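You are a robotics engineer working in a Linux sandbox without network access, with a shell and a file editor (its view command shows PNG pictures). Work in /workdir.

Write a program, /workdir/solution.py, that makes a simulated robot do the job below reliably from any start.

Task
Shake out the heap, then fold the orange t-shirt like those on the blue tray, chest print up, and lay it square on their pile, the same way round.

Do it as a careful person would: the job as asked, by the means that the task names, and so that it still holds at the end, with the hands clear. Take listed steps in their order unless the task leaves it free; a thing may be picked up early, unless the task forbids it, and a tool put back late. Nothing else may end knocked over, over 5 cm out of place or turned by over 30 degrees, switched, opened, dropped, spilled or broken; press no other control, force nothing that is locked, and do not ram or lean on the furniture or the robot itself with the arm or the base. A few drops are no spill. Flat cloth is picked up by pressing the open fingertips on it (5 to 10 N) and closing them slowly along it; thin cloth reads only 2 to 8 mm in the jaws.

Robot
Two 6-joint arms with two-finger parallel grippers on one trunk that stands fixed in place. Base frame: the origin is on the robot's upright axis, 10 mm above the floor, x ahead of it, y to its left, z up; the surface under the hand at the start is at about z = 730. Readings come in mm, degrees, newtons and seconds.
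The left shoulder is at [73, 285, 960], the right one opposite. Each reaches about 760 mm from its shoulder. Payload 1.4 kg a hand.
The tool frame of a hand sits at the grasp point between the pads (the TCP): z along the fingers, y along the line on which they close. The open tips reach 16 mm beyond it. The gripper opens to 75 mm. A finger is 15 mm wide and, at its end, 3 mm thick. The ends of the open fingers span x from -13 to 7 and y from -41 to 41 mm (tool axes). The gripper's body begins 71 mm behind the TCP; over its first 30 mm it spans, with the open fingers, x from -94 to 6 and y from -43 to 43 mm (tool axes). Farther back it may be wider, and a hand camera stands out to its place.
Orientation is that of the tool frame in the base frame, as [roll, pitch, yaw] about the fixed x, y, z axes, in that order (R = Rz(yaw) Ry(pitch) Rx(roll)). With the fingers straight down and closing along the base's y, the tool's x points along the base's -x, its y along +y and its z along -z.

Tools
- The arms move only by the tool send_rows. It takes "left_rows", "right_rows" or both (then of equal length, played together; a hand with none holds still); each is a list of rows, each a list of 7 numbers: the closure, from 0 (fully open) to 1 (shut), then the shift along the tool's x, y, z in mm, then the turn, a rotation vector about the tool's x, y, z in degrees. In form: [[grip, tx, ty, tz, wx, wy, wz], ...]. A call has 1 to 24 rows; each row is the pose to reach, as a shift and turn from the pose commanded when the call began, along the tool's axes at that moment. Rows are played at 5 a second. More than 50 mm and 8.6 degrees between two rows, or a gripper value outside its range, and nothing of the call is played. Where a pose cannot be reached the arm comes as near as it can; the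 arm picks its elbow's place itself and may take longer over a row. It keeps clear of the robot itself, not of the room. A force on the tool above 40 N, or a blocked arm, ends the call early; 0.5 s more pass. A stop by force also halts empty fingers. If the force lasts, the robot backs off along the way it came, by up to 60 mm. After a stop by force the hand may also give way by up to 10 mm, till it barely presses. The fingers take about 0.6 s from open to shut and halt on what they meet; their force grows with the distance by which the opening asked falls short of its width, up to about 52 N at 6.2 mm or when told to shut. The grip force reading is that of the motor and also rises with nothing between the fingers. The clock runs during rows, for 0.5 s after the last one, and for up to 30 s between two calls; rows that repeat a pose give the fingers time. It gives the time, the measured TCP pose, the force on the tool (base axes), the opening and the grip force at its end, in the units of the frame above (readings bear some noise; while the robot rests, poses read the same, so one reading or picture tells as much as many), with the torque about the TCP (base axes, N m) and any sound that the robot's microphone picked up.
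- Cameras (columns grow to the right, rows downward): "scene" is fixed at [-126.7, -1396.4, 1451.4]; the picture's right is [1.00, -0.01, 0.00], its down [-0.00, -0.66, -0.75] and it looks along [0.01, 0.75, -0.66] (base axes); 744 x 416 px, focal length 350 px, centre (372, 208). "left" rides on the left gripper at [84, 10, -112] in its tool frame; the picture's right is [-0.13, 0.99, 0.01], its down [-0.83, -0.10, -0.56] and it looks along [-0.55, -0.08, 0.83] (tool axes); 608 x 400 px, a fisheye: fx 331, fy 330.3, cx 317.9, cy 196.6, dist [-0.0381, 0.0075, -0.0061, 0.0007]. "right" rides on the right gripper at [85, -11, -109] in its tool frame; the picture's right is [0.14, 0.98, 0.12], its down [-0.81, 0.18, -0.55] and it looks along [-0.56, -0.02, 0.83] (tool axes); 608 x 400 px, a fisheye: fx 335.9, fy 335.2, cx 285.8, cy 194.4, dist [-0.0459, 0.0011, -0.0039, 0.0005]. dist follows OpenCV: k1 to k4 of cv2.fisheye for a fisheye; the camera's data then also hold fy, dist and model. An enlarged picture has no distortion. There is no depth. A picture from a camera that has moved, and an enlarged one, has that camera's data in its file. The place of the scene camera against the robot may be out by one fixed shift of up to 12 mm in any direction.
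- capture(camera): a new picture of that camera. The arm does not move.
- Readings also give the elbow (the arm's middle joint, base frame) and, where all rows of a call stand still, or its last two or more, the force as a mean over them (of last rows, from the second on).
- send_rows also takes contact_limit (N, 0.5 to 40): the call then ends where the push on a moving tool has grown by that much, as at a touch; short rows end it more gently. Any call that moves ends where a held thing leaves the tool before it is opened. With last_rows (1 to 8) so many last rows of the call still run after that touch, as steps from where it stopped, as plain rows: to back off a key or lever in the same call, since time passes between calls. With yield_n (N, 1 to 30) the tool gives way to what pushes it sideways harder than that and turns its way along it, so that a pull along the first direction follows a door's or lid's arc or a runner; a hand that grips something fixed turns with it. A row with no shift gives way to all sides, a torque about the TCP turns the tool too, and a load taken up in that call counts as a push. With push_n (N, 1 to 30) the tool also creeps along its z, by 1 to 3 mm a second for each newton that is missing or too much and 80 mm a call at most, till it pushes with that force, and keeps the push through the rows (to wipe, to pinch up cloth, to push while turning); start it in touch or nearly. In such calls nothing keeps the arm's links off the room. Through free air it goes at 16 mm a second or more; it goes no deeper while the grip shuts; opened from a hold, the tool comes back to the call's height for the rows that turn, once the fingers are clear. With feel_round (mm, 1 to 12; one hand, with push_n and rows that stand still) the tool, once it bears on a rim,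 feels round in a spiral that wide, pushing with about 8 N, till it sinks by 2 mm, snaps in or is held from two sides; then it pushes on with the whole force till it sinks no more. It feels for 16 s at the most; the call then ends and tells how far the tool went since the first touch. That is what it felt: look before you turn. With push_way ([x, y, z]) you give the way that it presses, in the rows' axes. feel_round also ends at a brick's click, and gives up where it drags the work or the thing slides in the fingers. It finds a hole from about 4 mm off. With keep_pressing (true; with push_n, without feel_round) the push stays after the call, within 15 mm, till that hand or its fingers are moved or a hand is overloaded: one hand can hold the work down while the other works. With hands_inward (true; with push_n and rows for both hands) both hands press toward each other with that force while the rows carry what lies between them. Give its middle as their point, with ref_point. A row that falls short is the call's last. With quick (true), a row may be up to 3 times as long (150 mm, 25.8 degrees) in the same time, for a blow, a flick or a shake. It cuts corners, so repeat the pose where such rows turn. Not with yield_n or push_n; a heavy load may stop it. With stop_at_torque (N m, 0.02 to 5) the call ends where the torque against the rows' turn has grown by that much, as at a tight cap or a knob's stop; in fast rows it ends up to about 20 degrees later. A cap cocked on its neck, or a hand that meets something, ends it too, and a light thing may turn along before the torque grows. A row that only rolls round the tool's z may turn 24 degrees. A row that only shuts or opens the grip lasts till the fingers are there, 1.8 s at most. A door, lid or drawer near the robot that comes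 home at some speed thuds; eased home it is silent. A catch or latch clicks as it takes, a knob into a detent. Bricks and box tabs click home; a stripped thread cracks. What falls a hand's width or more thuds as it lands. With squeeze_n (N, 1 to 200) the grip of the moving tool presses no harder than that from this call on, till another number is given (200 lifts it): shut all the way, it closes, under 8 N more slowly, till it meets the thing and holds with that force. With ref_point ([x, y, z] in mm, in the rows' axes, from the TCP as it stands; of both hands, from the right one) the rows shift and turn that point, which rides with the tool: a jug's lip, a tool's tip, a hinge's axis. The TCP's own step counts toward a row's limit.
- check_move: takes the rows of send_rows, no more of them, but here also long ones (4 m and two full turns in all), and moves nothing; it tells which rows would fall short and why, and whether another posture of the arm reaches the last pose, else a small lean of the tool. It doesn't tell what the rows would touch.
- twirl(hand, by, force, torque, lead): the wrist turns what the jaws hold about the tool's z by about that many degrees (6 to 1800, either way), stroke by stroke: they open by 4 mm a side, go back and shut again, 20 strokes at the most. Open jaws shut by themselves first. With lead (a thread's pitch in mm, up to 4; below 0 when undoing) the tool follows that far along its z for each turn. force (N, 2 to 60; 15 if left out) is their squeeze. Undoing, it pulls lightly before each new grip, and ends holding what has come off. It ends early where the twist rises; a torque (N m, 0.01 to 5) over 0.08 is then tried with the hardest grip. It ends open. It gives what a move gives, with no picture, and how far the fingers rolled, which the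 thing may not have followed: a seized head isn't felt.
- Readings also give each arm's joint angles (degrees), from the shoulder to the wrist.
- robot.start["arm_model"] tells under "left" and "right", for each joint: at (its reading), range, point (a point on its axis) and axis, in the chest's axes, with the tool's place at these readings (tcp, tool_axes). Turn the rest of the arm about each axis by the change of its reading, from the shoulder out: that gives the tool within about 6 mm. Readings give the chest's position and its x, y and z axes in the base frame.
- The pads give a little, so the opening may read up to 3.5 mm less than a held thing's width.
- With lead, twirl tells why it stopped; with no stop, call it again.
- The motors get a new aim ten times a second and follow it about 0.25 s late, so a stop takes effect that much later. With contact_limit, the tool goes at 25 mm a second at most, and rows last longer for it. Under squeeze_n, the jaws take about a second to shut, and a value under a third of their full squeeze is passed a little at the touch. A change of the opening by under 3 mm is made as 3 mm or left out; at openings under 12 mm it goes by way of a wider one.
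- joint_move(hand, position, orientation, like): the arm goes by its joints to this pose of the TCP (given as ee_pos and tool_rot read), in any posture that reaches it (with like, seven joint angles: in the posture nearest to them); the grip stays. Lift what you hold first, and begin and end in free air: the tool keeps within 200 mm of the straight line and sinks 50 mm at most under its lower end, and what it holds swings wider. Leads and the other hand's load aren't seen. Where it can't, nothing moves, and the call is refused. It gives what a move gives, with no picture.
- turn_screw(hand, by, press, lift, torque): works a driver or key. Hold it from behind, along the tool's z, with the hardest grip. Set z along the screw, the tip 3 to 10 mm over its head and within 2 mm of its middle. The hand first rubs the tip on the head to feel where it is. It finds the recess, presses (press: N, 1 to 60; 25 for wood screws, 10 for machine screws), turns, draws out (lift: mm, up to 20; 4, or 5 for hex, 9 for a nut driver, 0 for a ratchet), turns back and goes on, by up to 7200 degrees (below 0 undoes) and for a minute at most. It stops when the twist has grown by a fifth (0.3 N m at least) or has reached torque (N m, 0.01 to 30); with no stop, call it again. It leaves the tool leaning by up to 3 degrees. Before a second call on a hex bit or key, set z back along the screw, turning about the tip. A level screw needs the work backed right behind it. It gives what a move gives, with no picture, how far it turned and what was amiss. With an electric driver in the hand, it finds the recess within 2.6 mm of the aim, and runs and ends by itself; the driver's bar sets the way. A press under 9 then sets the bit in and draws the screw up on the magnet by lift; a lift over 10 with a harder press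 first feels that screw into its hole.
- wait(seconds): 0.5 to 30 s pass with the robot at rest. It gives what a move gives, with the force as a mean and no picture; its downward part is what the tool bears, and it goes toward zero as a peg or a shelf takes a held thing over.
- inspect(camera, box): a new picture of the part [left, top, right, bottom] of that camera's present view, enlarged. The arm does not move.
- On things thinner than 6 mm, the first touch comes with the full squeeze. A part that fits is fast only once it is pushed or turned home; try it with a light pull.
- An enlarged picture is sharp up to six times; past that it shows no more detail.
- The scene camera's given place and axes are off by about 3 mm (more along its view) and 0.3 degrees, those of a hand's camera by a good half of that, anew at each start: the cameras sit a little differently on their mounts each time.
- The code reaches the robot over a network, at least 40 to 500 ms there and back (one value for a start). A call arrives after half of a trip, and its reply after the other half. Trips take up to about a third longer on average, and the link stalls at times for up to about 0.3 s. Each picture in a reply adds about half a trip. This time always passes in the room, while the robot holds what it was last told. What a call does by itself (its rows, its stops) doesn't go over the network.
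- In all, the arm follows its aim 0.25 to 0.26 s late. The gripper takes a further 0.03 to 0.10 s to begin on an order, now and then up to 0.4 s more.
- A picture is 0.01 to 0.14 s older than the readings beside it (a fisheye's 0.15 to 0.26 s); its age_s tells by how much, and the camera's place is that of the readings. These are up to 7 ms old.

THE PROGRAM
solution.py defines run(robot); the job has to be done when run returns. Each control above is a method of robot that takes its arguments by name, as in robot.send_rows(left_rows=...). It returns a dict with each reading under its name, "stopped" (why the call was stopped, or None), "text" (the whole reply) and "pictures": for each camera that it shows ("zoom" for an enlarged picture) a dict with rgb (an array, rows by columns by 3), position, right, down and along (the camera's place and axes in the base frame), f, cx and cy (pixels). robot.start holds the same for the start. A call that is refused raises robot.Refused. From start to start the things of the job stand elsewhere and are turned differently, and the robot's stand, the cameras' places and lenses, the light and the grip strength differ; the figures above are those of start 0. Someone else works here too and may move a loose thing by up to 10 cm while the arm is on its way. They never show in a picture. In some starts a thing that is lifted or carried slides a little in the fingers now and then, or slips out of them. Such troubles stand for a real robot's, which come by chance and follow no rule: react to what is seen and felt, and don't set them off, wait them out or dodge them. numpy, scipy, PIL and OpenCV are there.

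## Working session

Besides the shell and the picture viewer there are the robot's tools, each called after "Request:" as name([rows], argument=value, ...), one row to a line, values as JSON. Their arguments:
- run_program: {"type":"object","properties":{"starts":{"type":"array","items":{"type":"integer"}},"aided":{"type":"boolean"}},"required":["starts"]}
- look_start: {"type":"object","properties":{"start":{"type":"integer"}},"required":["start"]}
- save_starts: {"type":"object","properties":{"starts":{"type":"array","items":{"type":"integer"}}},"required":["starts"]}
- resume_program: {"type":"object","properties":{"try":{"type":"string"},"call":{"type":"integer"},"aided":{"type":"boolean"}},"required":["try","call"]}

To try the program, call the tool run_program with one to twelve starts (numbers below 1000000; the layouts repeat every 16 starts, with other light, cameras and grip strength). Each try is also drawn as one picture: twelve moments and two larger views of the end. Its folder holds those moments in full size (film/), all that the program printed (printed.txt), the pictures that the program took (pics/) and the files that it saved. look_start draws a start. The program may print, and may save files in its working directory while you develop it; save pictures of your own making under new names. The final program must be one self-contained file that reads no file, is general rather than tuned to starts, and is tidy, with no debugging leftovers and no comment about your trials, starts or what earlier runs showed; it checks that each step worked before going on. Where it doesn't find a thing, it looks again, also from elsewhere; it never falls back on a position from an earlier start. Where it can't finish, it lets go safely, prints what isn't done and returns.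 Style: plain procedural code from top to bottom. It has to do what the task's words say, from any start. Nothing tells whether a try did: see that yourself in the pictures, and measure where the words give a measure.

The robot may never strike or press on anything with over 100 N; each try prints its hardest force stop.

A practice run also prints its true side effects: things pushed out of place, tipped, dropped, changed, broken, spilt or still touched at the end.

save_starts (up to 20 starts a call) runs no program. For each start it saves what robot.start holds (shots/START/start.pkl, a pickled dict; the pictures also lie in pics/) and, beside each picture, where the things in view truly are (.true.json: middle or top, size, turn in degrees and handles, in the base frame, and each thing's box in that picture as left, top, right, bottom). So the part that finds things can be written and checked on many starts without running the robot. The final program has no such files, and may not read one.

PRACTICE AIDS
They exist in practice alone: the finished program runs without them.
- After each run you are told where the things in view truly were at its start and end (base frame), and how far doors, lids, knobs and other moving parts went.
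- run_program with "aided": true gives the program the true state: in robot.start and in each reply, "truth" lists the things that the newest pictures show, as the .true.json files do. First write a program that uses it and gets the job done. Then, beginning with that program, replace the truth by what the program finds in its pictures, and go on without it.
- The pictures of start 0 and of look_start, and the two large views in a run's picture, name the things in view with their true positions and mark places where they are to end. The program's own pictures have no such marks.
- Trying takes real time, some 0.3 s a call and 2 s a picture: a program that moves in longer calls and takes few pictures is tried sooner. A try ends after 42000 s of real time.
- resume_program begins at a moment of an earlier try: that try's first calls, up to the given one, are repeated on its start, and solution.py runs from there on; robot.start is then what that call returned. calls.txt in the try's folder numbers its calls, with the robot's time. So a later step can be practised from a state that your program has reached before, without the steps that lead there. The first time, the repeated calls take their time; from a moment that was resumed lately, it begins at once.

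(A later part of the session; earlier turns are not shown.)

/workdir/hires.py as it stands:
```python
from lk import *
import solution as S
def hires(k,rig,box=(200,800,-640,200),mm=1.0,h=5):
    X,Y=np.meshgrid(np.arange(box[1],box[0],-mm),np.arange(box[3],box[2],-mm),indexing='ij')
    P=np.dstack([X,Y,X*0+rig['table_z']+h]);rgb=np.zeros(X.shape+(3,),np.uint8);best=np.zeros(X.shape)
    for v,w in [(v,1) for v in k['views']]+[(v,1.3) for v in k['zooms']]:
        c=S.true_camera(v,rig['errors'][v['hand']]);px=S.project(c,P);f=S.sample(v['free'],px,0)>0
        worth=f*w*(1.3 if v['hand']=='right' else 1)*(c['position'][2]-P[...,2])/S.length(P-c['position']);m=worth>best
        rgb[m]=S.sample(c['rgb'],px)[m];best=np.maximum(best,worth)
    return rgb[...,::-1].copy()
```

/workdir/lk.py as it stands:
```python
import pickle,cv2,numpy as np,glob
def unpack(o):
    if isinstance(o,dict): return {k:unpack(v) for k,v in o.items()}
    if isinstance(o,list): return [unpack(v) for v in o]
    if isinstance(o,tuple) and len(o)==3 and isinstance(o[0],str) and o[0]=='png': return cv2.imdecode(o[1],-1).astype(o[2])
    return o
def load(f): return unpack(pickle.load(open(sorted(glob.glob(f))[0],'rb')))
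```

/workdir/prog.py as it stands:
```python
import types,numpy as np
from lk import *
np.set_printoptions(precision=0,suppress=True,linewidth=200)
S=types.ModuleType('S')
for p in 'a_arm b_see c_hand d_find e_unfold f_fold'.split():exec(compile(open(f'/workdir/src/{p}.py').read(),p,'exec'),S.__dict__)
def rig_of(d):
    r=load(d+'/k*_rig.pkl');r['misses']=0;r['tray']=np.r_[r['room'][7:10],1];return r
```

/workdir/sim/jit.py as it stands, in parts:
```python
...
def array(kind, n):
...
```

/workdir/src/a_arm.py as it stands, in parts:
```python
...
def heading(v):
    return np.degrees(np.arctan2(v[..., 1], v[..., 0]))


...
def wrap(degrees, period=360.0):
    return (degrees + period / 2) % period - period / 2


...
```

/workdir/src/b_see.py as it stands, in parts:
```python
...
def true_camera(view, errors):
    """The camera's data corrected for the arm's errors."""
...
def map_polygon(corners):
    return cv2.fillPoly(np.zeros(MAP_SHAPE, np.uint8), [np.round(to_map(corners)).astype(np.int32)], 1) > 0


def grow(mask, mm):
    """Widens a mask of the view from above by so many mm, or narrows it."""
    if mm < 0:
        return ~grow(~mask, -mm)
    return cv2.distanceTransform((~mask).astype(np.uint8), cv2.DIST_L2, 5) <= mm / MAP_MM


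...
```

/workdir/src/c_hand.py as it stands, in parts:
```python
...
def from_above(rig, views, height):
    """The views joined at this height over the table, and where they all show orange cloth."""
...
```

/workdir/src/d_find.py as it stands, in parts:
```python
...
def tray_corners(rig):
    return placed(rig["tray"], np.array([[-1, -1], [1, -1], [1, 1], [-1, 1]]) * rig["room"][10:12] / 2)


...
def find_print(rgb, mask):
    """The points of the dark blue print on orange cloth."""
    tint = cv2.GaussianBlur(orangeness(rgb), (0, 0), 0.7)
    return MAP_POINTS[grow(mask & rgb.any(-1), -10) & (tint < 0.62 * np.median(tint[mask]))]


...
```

View /workdir/v/m.jpg

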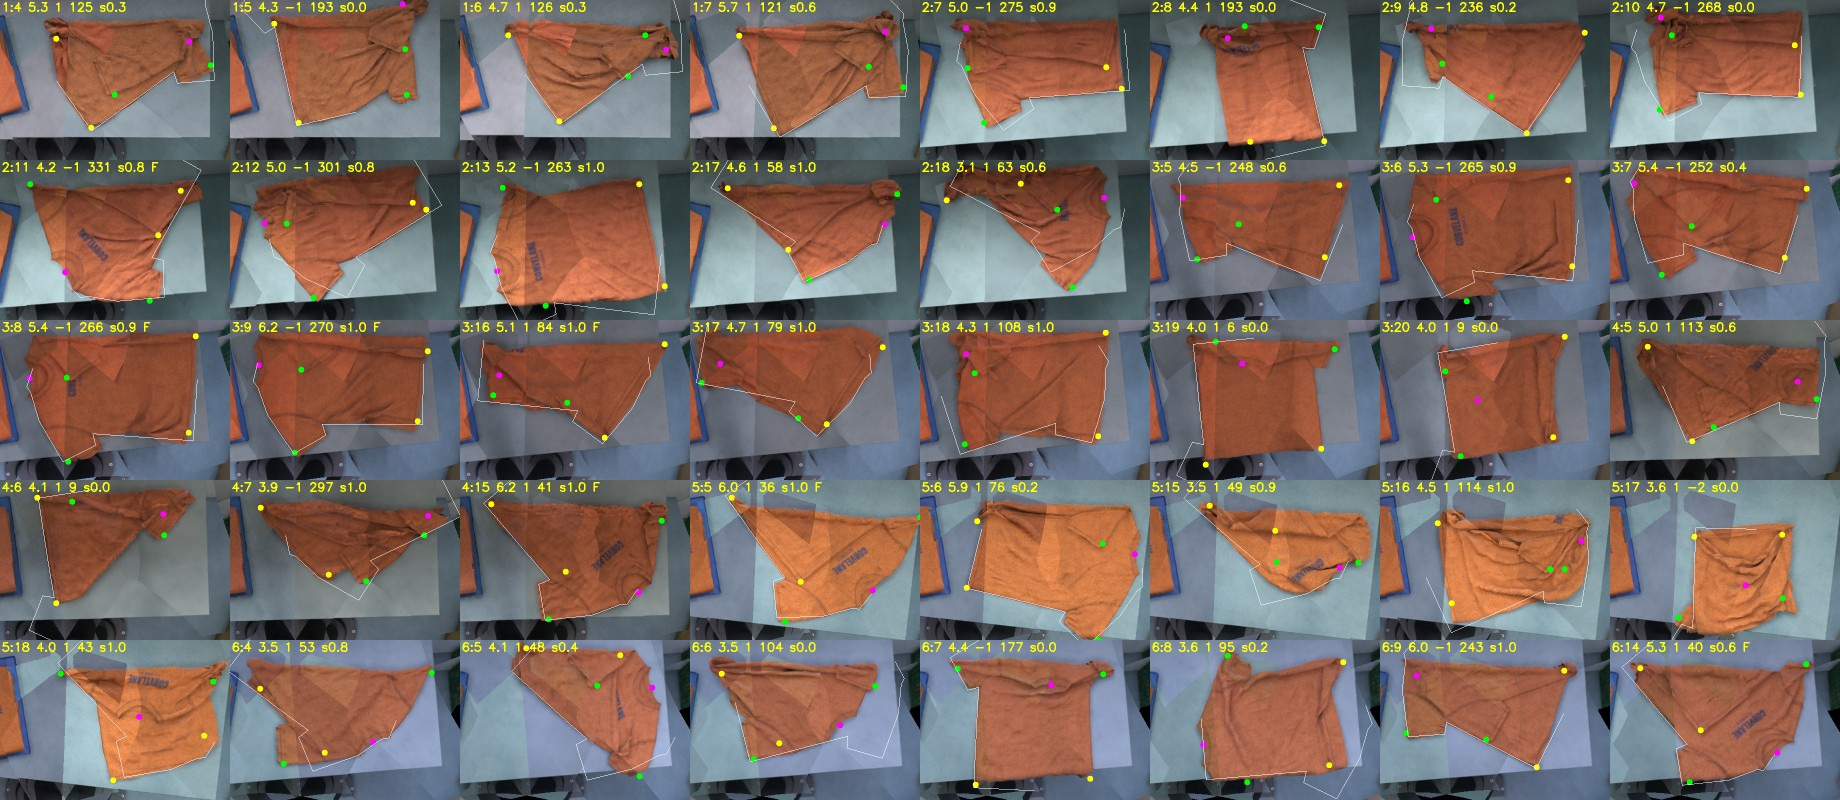

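```bash
cd /workdir && sed -n '/^def side_grips/,/^def [a-r,t-z]/p' old/src_ctx7/d_find.py; cat fin.py; cat sim/dry.py | head -70; cat build.sh; cat vw.py; cat lg.sh
```

```text
def side_grips(rig, sight, halves, targets):
    """Two spots that can be pinched without catching cloth from elsewhere, as near as may be to the targets on one side of the shirt.
    Returns how far off they are, the spots, their places on the flat shirt, and the pose of that side."""
    spots = MAP_POINTS[sight["free"] & grow(sight["shirt"], -16) & grow(map_polygon(rig["table"]), -18)]
    if not len(spots):
        raise Trouble("no cloth lies free to be pinched")
    too_far = [3 * out_of_reach(hand, spots) for hand in HANDS]
    choices = []
    for side, order in itertools.product((1, -1), (1, -1)):
        poses = halves * [1, 1, 1, side]
        layers = unplaced(poses, spots)
        outside = outside_shirt(layers)
        caught = outside <= np.maximum(outside.min(0), 42)
        costs = np.array([(caught * length((layers - target) * [1, 1.4])).max(0) for target in targets]) + too_far[::order]
        best = np.argmin(costs, 1)
        half = np.argmin(outside[:, best], 0)
        crossing = 2 * max(order * np.diff(spots[best, 1])[0], 0)
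        choices.append((costs.min(1).sum() + crossing, spots[best], layers[half, best], poses[half[0]]))
    return min(choices, key=lambda choice: choice[0])
"""fin.py RUN_startN ...: the last look on the pile from above and from the side"""
import sys
from hires import *
cols=[]
for d in sys.argv[1:]:
    d,*n=d.split(':');rig=load(f'runs/{d}/k00_rig.pkl');k=load(f'runs/{d}/k{int(n[0]):02d}_look.pkl' if n else sorted(glob.glob(f'runs/{d}/k*_look.pkl'))[-1])
    x,y=k['tray'][:2].round();top=cv2.resize(hires(k,rig,(x-225,x+225,y-210,y+210),.6,58),(476,510),interpolation=cv2.INTER_AREA)
    c=k['side'];u,v=S.project(c,np.array([x+30,y,780.])).astype(int)
    cv2.putText(top,d,(3,14),0,.5,(0,255,255),1)
    cols.append(np.vstack([top,cv2.resize(c['rgb'][max(v-50,0):v+50,max(u-110,0):u+110,::-1],(476,216),interpolation=cv2.INTER_CUBIC)]))
    T=k['truth']
    if T:
        t=T['orange t-shirt'];p=max((v for n,v in T.items() if n.startswith('folded')),key=lambda v:v['top_z']);pose=np.r_[p['centre'][:2],k['tray'][2],1]
        f=lambda a:np.round(S.unplaced(pose,np.array(a)[...,:2])).astype(int).tolist()
        print(d,'(left,ahead) corners',f(t['corners']),'hem,sleeves',f(t['own_corners']),'neck',f(t['neck']),'thick',t['top_z']-p['top_z'],t['lies_open'],'pile',f(p['corners']))
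cv2.imwrite('v/m.jpg',np.hstack(cols))
"""the built solution.py on the local bot, from a flat shirt; catches slips of the dev wrappers"""
from bot import *
os.makedirs('/tmp/dry'+sys.argv[2]+'',exist_ok=True);os.chdir('/tmp/dry'+sys.argv[2]+'');os.system('rm -f /tmp/dry'+sys.argv[2]+'/*')
S=types.ModuleType('S');exec(compile(open('/workdir/solution.py').read(),'solution.py','exec'),S.__dict__)
b=Bot(int(sys.argv[1]));r0=b.rig(S);c=S.on_table(r0,330,(r0['room'][2]+S.left_end(r0))/2);b.flat(c[0],c[1],r0['table_yaw']-90,1)
S.survey=lambda rig:rig.update({k:r0[k] for k in ('errors','room','table','tray','table_z','table_yaw','aim')})
S.STEPS=5;S.FAR_TOLERANCE=99;S.is_neat=lambda *a:True;S.bring_tray_in_reach=lambda rig:(s:=S.look_at_table(rig),S.find_pile(rig,s['views']))
S.job.__defaults__=(sys.argv[2],None);S.run(b)
#!/bin/bash
# build.sh parts... -> solution.py
cd /workdir; cat "$@" > solution.py; python3 -m py_compile solution.py
"""vw.py run starts cols mm [k numbers]: looks of real runs from above, with true corners and the pinches that followed"""
import sys,re
from hires import *
from mont import mont
run,starts,cols,mm=sys.argv[1],sys.argv[2].split(','),int(sys.argv[3]),float(sys.argv[4]);want=sys.argv[5:]
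box=eval(S.os.environ.get('BOX','(150,820,-680,260)'));ims=[]
px=lambda p:(int((box[3]-p[1])/mm),int((box[1]-p[0])/mm))
for n in starts:
    d=f'runs/{run}_start{n}';rig=load(d+'/k00_rig.pkl');log=open(d+'/log.txt').read()
    for f in sorted(glob.glob(d+'/k*_look.pkl')):
        i=int(re.search(r'/k(\d+)',f)[1])
        if want and str(i) not in want and f'{n}:{i}' not in want:continue
        k=load(f);im=hires(k,rig,box,mm/2,float(S.os.environ.get('H',5)));im=cv2.resize(im,None,fx=.5,fy=.5,interpolation=cv2.INTER_AREA)
        t=k['truth'].get('orange t-shirt')
        if t and 'own_corners' in t:
            for p,c in zip(t['own_corners']+[t['neck']],[(0,0,255),(0,255,255),(0,255,0),(255,255,0),(255,0,255)]):cv2.circle(im,px(p),4,c,1)
        m=re.search(rf'LOOK {i}\n(?:(?!LOOK).)*?PLAN (\w+)[^\[]*\[([^\]]*)\]',log,re.S)
        if m:
            for p in np.array(m[2].split(),float).reshape(-1,3):cv2.drawMarker(im,px(p),(255,255,255),0,9,1)
        cv2.putText(im,f'{n}:{i} {m[1] if m else ""}',(3,12),0,.45,(0,255,255),1);ims.append(im)
mont(ims,'v/m.jpg',cols,*ims[0].shape[:2])
#!/bin/bash
grep -v "n[0-9]* Q\?  *l: .* g0.[0-9]/.* g0.[0-9]/\|TEXT stops so far[^|]*$\|^LOOK" /workdir/runs/$1/log.txt | cut -c1-${2:-230}
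```

```bash
cd /workdir && export OMP_NUM_THREADS=1 && python fin.py 024_start4 025_start4 2>&1 | tail; ls runs/025_start4 runs/024_start4; cat runs/025_start4/printed.txt | tail -20
```

```text
024_start4 (left,ahead) corners [[-121, 154], [141, 154], [113, -192], [-129, -170]] hem,sleeves [[75, 115], [-51, 108], [54, 47], [-30, 70]] neck [[11, 168]] thick 43.0 0.28 pile [[-114, 160], [146, 131], [136, -161], [-139, -180]]
025_start4 (left,ahead) corners [[-123, 151], [140, 153], [116, -185], [-137, -174]] hem,sleeves [[76, 113], [-53, 107], [60, 44], [-30, 71]] neck [[11, 163]] thick 28.0 0.29 pile [[-114, 161], [147, 132], [138, -162], [-141, -179]]
runs/024_start4:
calls.txt
film
film.png
k00_rig.pkl
k01_snap_lay_on_pile.pkl
k02_look.pkl
log.txt
pics
printed.txt
solution.py

runs/025_start4:
calls.txt
film
film.png
k00_rig.pkl
k01_look.pkl
log.txt
pics
printed.txt
solution.py
```

View /workdir/v/m.jpg

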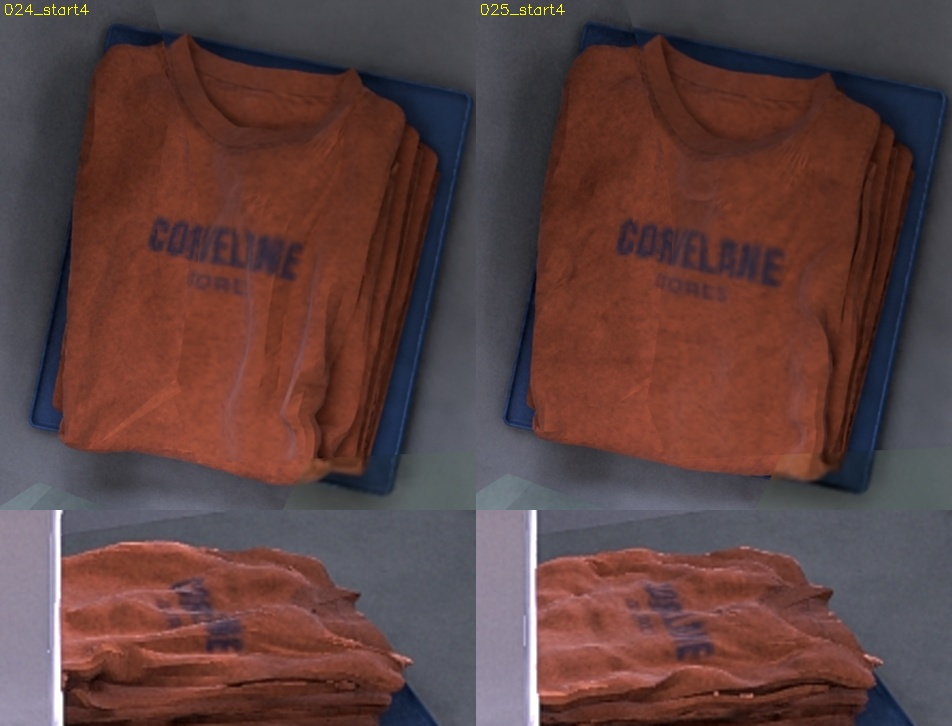

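```bash
cd /workdir && export OMP_NUM_THREADS=1 && cat > q2.py <<'E'
from prog import *
import glob
def per_view(rig,views):
    middle=S.grow(S.map_polygon(S.tray_corners(rig)),-60)
    out=[]
    for i,view in enumerate(views):
        rgb,cloth=S.from_above(rig,[view],50.)
        share=(cloth&rgb.any(-1))[middle].mean()
        if share<.5:continue
        p=S.find_print(rgb,cloth&S.grow(middle,30))
        cam=S.true_camera(view,rig['errors'][view['hand']])['position']
        if len(p)<30:continue
        c=p.mean(0);w,v=np.linalg.eigh(np.cov(p.T))
        out.append([i,share*100,len(p),*c,S.wrap(S.heading(v[:,0]),180),*np.sqrt(w),*(100*(c-cam[:2])/(cam[2]-rig['table_z']-50))])
    return np.array(out)
np.set_printoptions(precision=1)
for d,n in [('012_start1',2),('012_start2',2),('012_start3',2),('012_start5',2),('012_start6',2),('020_start4',4),('024_start4',2),('025_start4',1)]:
    rig=rig_of('runs/'+d);k=load(f'runs/{d}/k{n:02d}_look.pkl');rig['tray']=k.get('tray',rig['tray'])
    o=per_view(rig,k['views']);print(d);print(o)
    o=o[o[:,1]>97];A=np.c_[np.tile(np.eye(2),(len(o),1)),o[:,-2:].ravel()/100];x=np.linalg.lstsq(A,o[:,3:5].ravel(),rcond=None)[0];print('   =>',x+[0,0,50],np.abs(A@x-o[:,3:5].ravel()).max().round(1))
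E
python q2.py
```

```text
012_start1
[[  0.   97.1 795.  507.7 347.9  15.3   7.7  43.6   7.5   3. ]
 [  4.  100.  794.  504.4 348.8  15.7   7.7  43.5   3.4  17.2]
 [  6.   52.3 409.  476.2 371.9  18.2   7.2  21.   26.   27.1]]
   => [505.4 347.1  61.9] 1.4
012_start2
[[  0.   99.9 863.  449.9 377.5 -10.7   7.9  43.   -2.8   7.7]
 [  4.  100.  866.  451.4 375.2 -10.5   7.9  43.1  -5.7  24.1]
 [  6.   98.5 872.  447.4 373.5 -10.7   7.9  42.8  21.1  29. ]]
   => [450.2 378.4  35.1] 0.7
012_start3
[[  0.  100.  910.  473.6 383.8  11.9   8.   43.2   4.1   8.7]
 [  4.  100.  899.  473.7 382.9  11.9   8.   43.4   0.9  23.9]
 [  6.   88.9 883.  470.6 380.7  11.9   7.9  42.8  25.2  27.8]]
   => [473.8 384.3  44.1] 0.0
012_start5
[[  0.   90.3 902.  508.5 329.7  10.4   8.1  43.2   4.9  -0.4]
 [  4.  100.  887.  507.4 329.9  10.7   8.   43.2   5.6  13.7]
 [  6.   65.6 559.  497.3 354.5  10.5   7.9  25.2  31.   23.7]]
   => [503.4 320.  122.2] 0.0
012_start6
[[  0.  100.  991.  494.2 415.8  -9.1   8.9  42.7  10.9  16. ]
 [  4.  100.  970.  495.6 414.6  -8.6   8.6  43.    6.4  31.4]
 [  6.   90.1 981.  492.8 416.4  -8.6   8.5  43.1  31.5  35.3]]
   => [495.7 417.4  40.4] 0.5
020_start4
[[  0.   54.6 460.  510.5 279.9  -7.1   7.8  20.9   8.4 -11.2]
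 [  3.   78.2 416.  495.1 208.3 -10.7   7.2  24.   14.5  69.6]
 [  4.   90.5 874.  503.1 243.8 -10.4   8.1  43.4   5.2  -4.8]]Traceback (most recent call last):
  File "/workdir/q2.py", line 20, in <module>
    o=o[o[:,1]>97];A=np.c_[np.tile(np.eye(2),(len(o),1)),o[:,-2:].ravel()/100];x=np.linalg.lstsq(A,o[:,3:5].ravel(),rcond=None)[0];print('   =>',x+[0,0,50],np.abs(A@x-o[:,3:5].ravel()).max().round(1))
                                                                                                                                                            ~~~~~~~~~~~~~~~~~~~~~~~~~~~~~~~~^^
    return umr_maximum(a, axis, None, out, keepdims, initial, where)
ValueError: zero-size array to reduction operation maximum which has no identity
```

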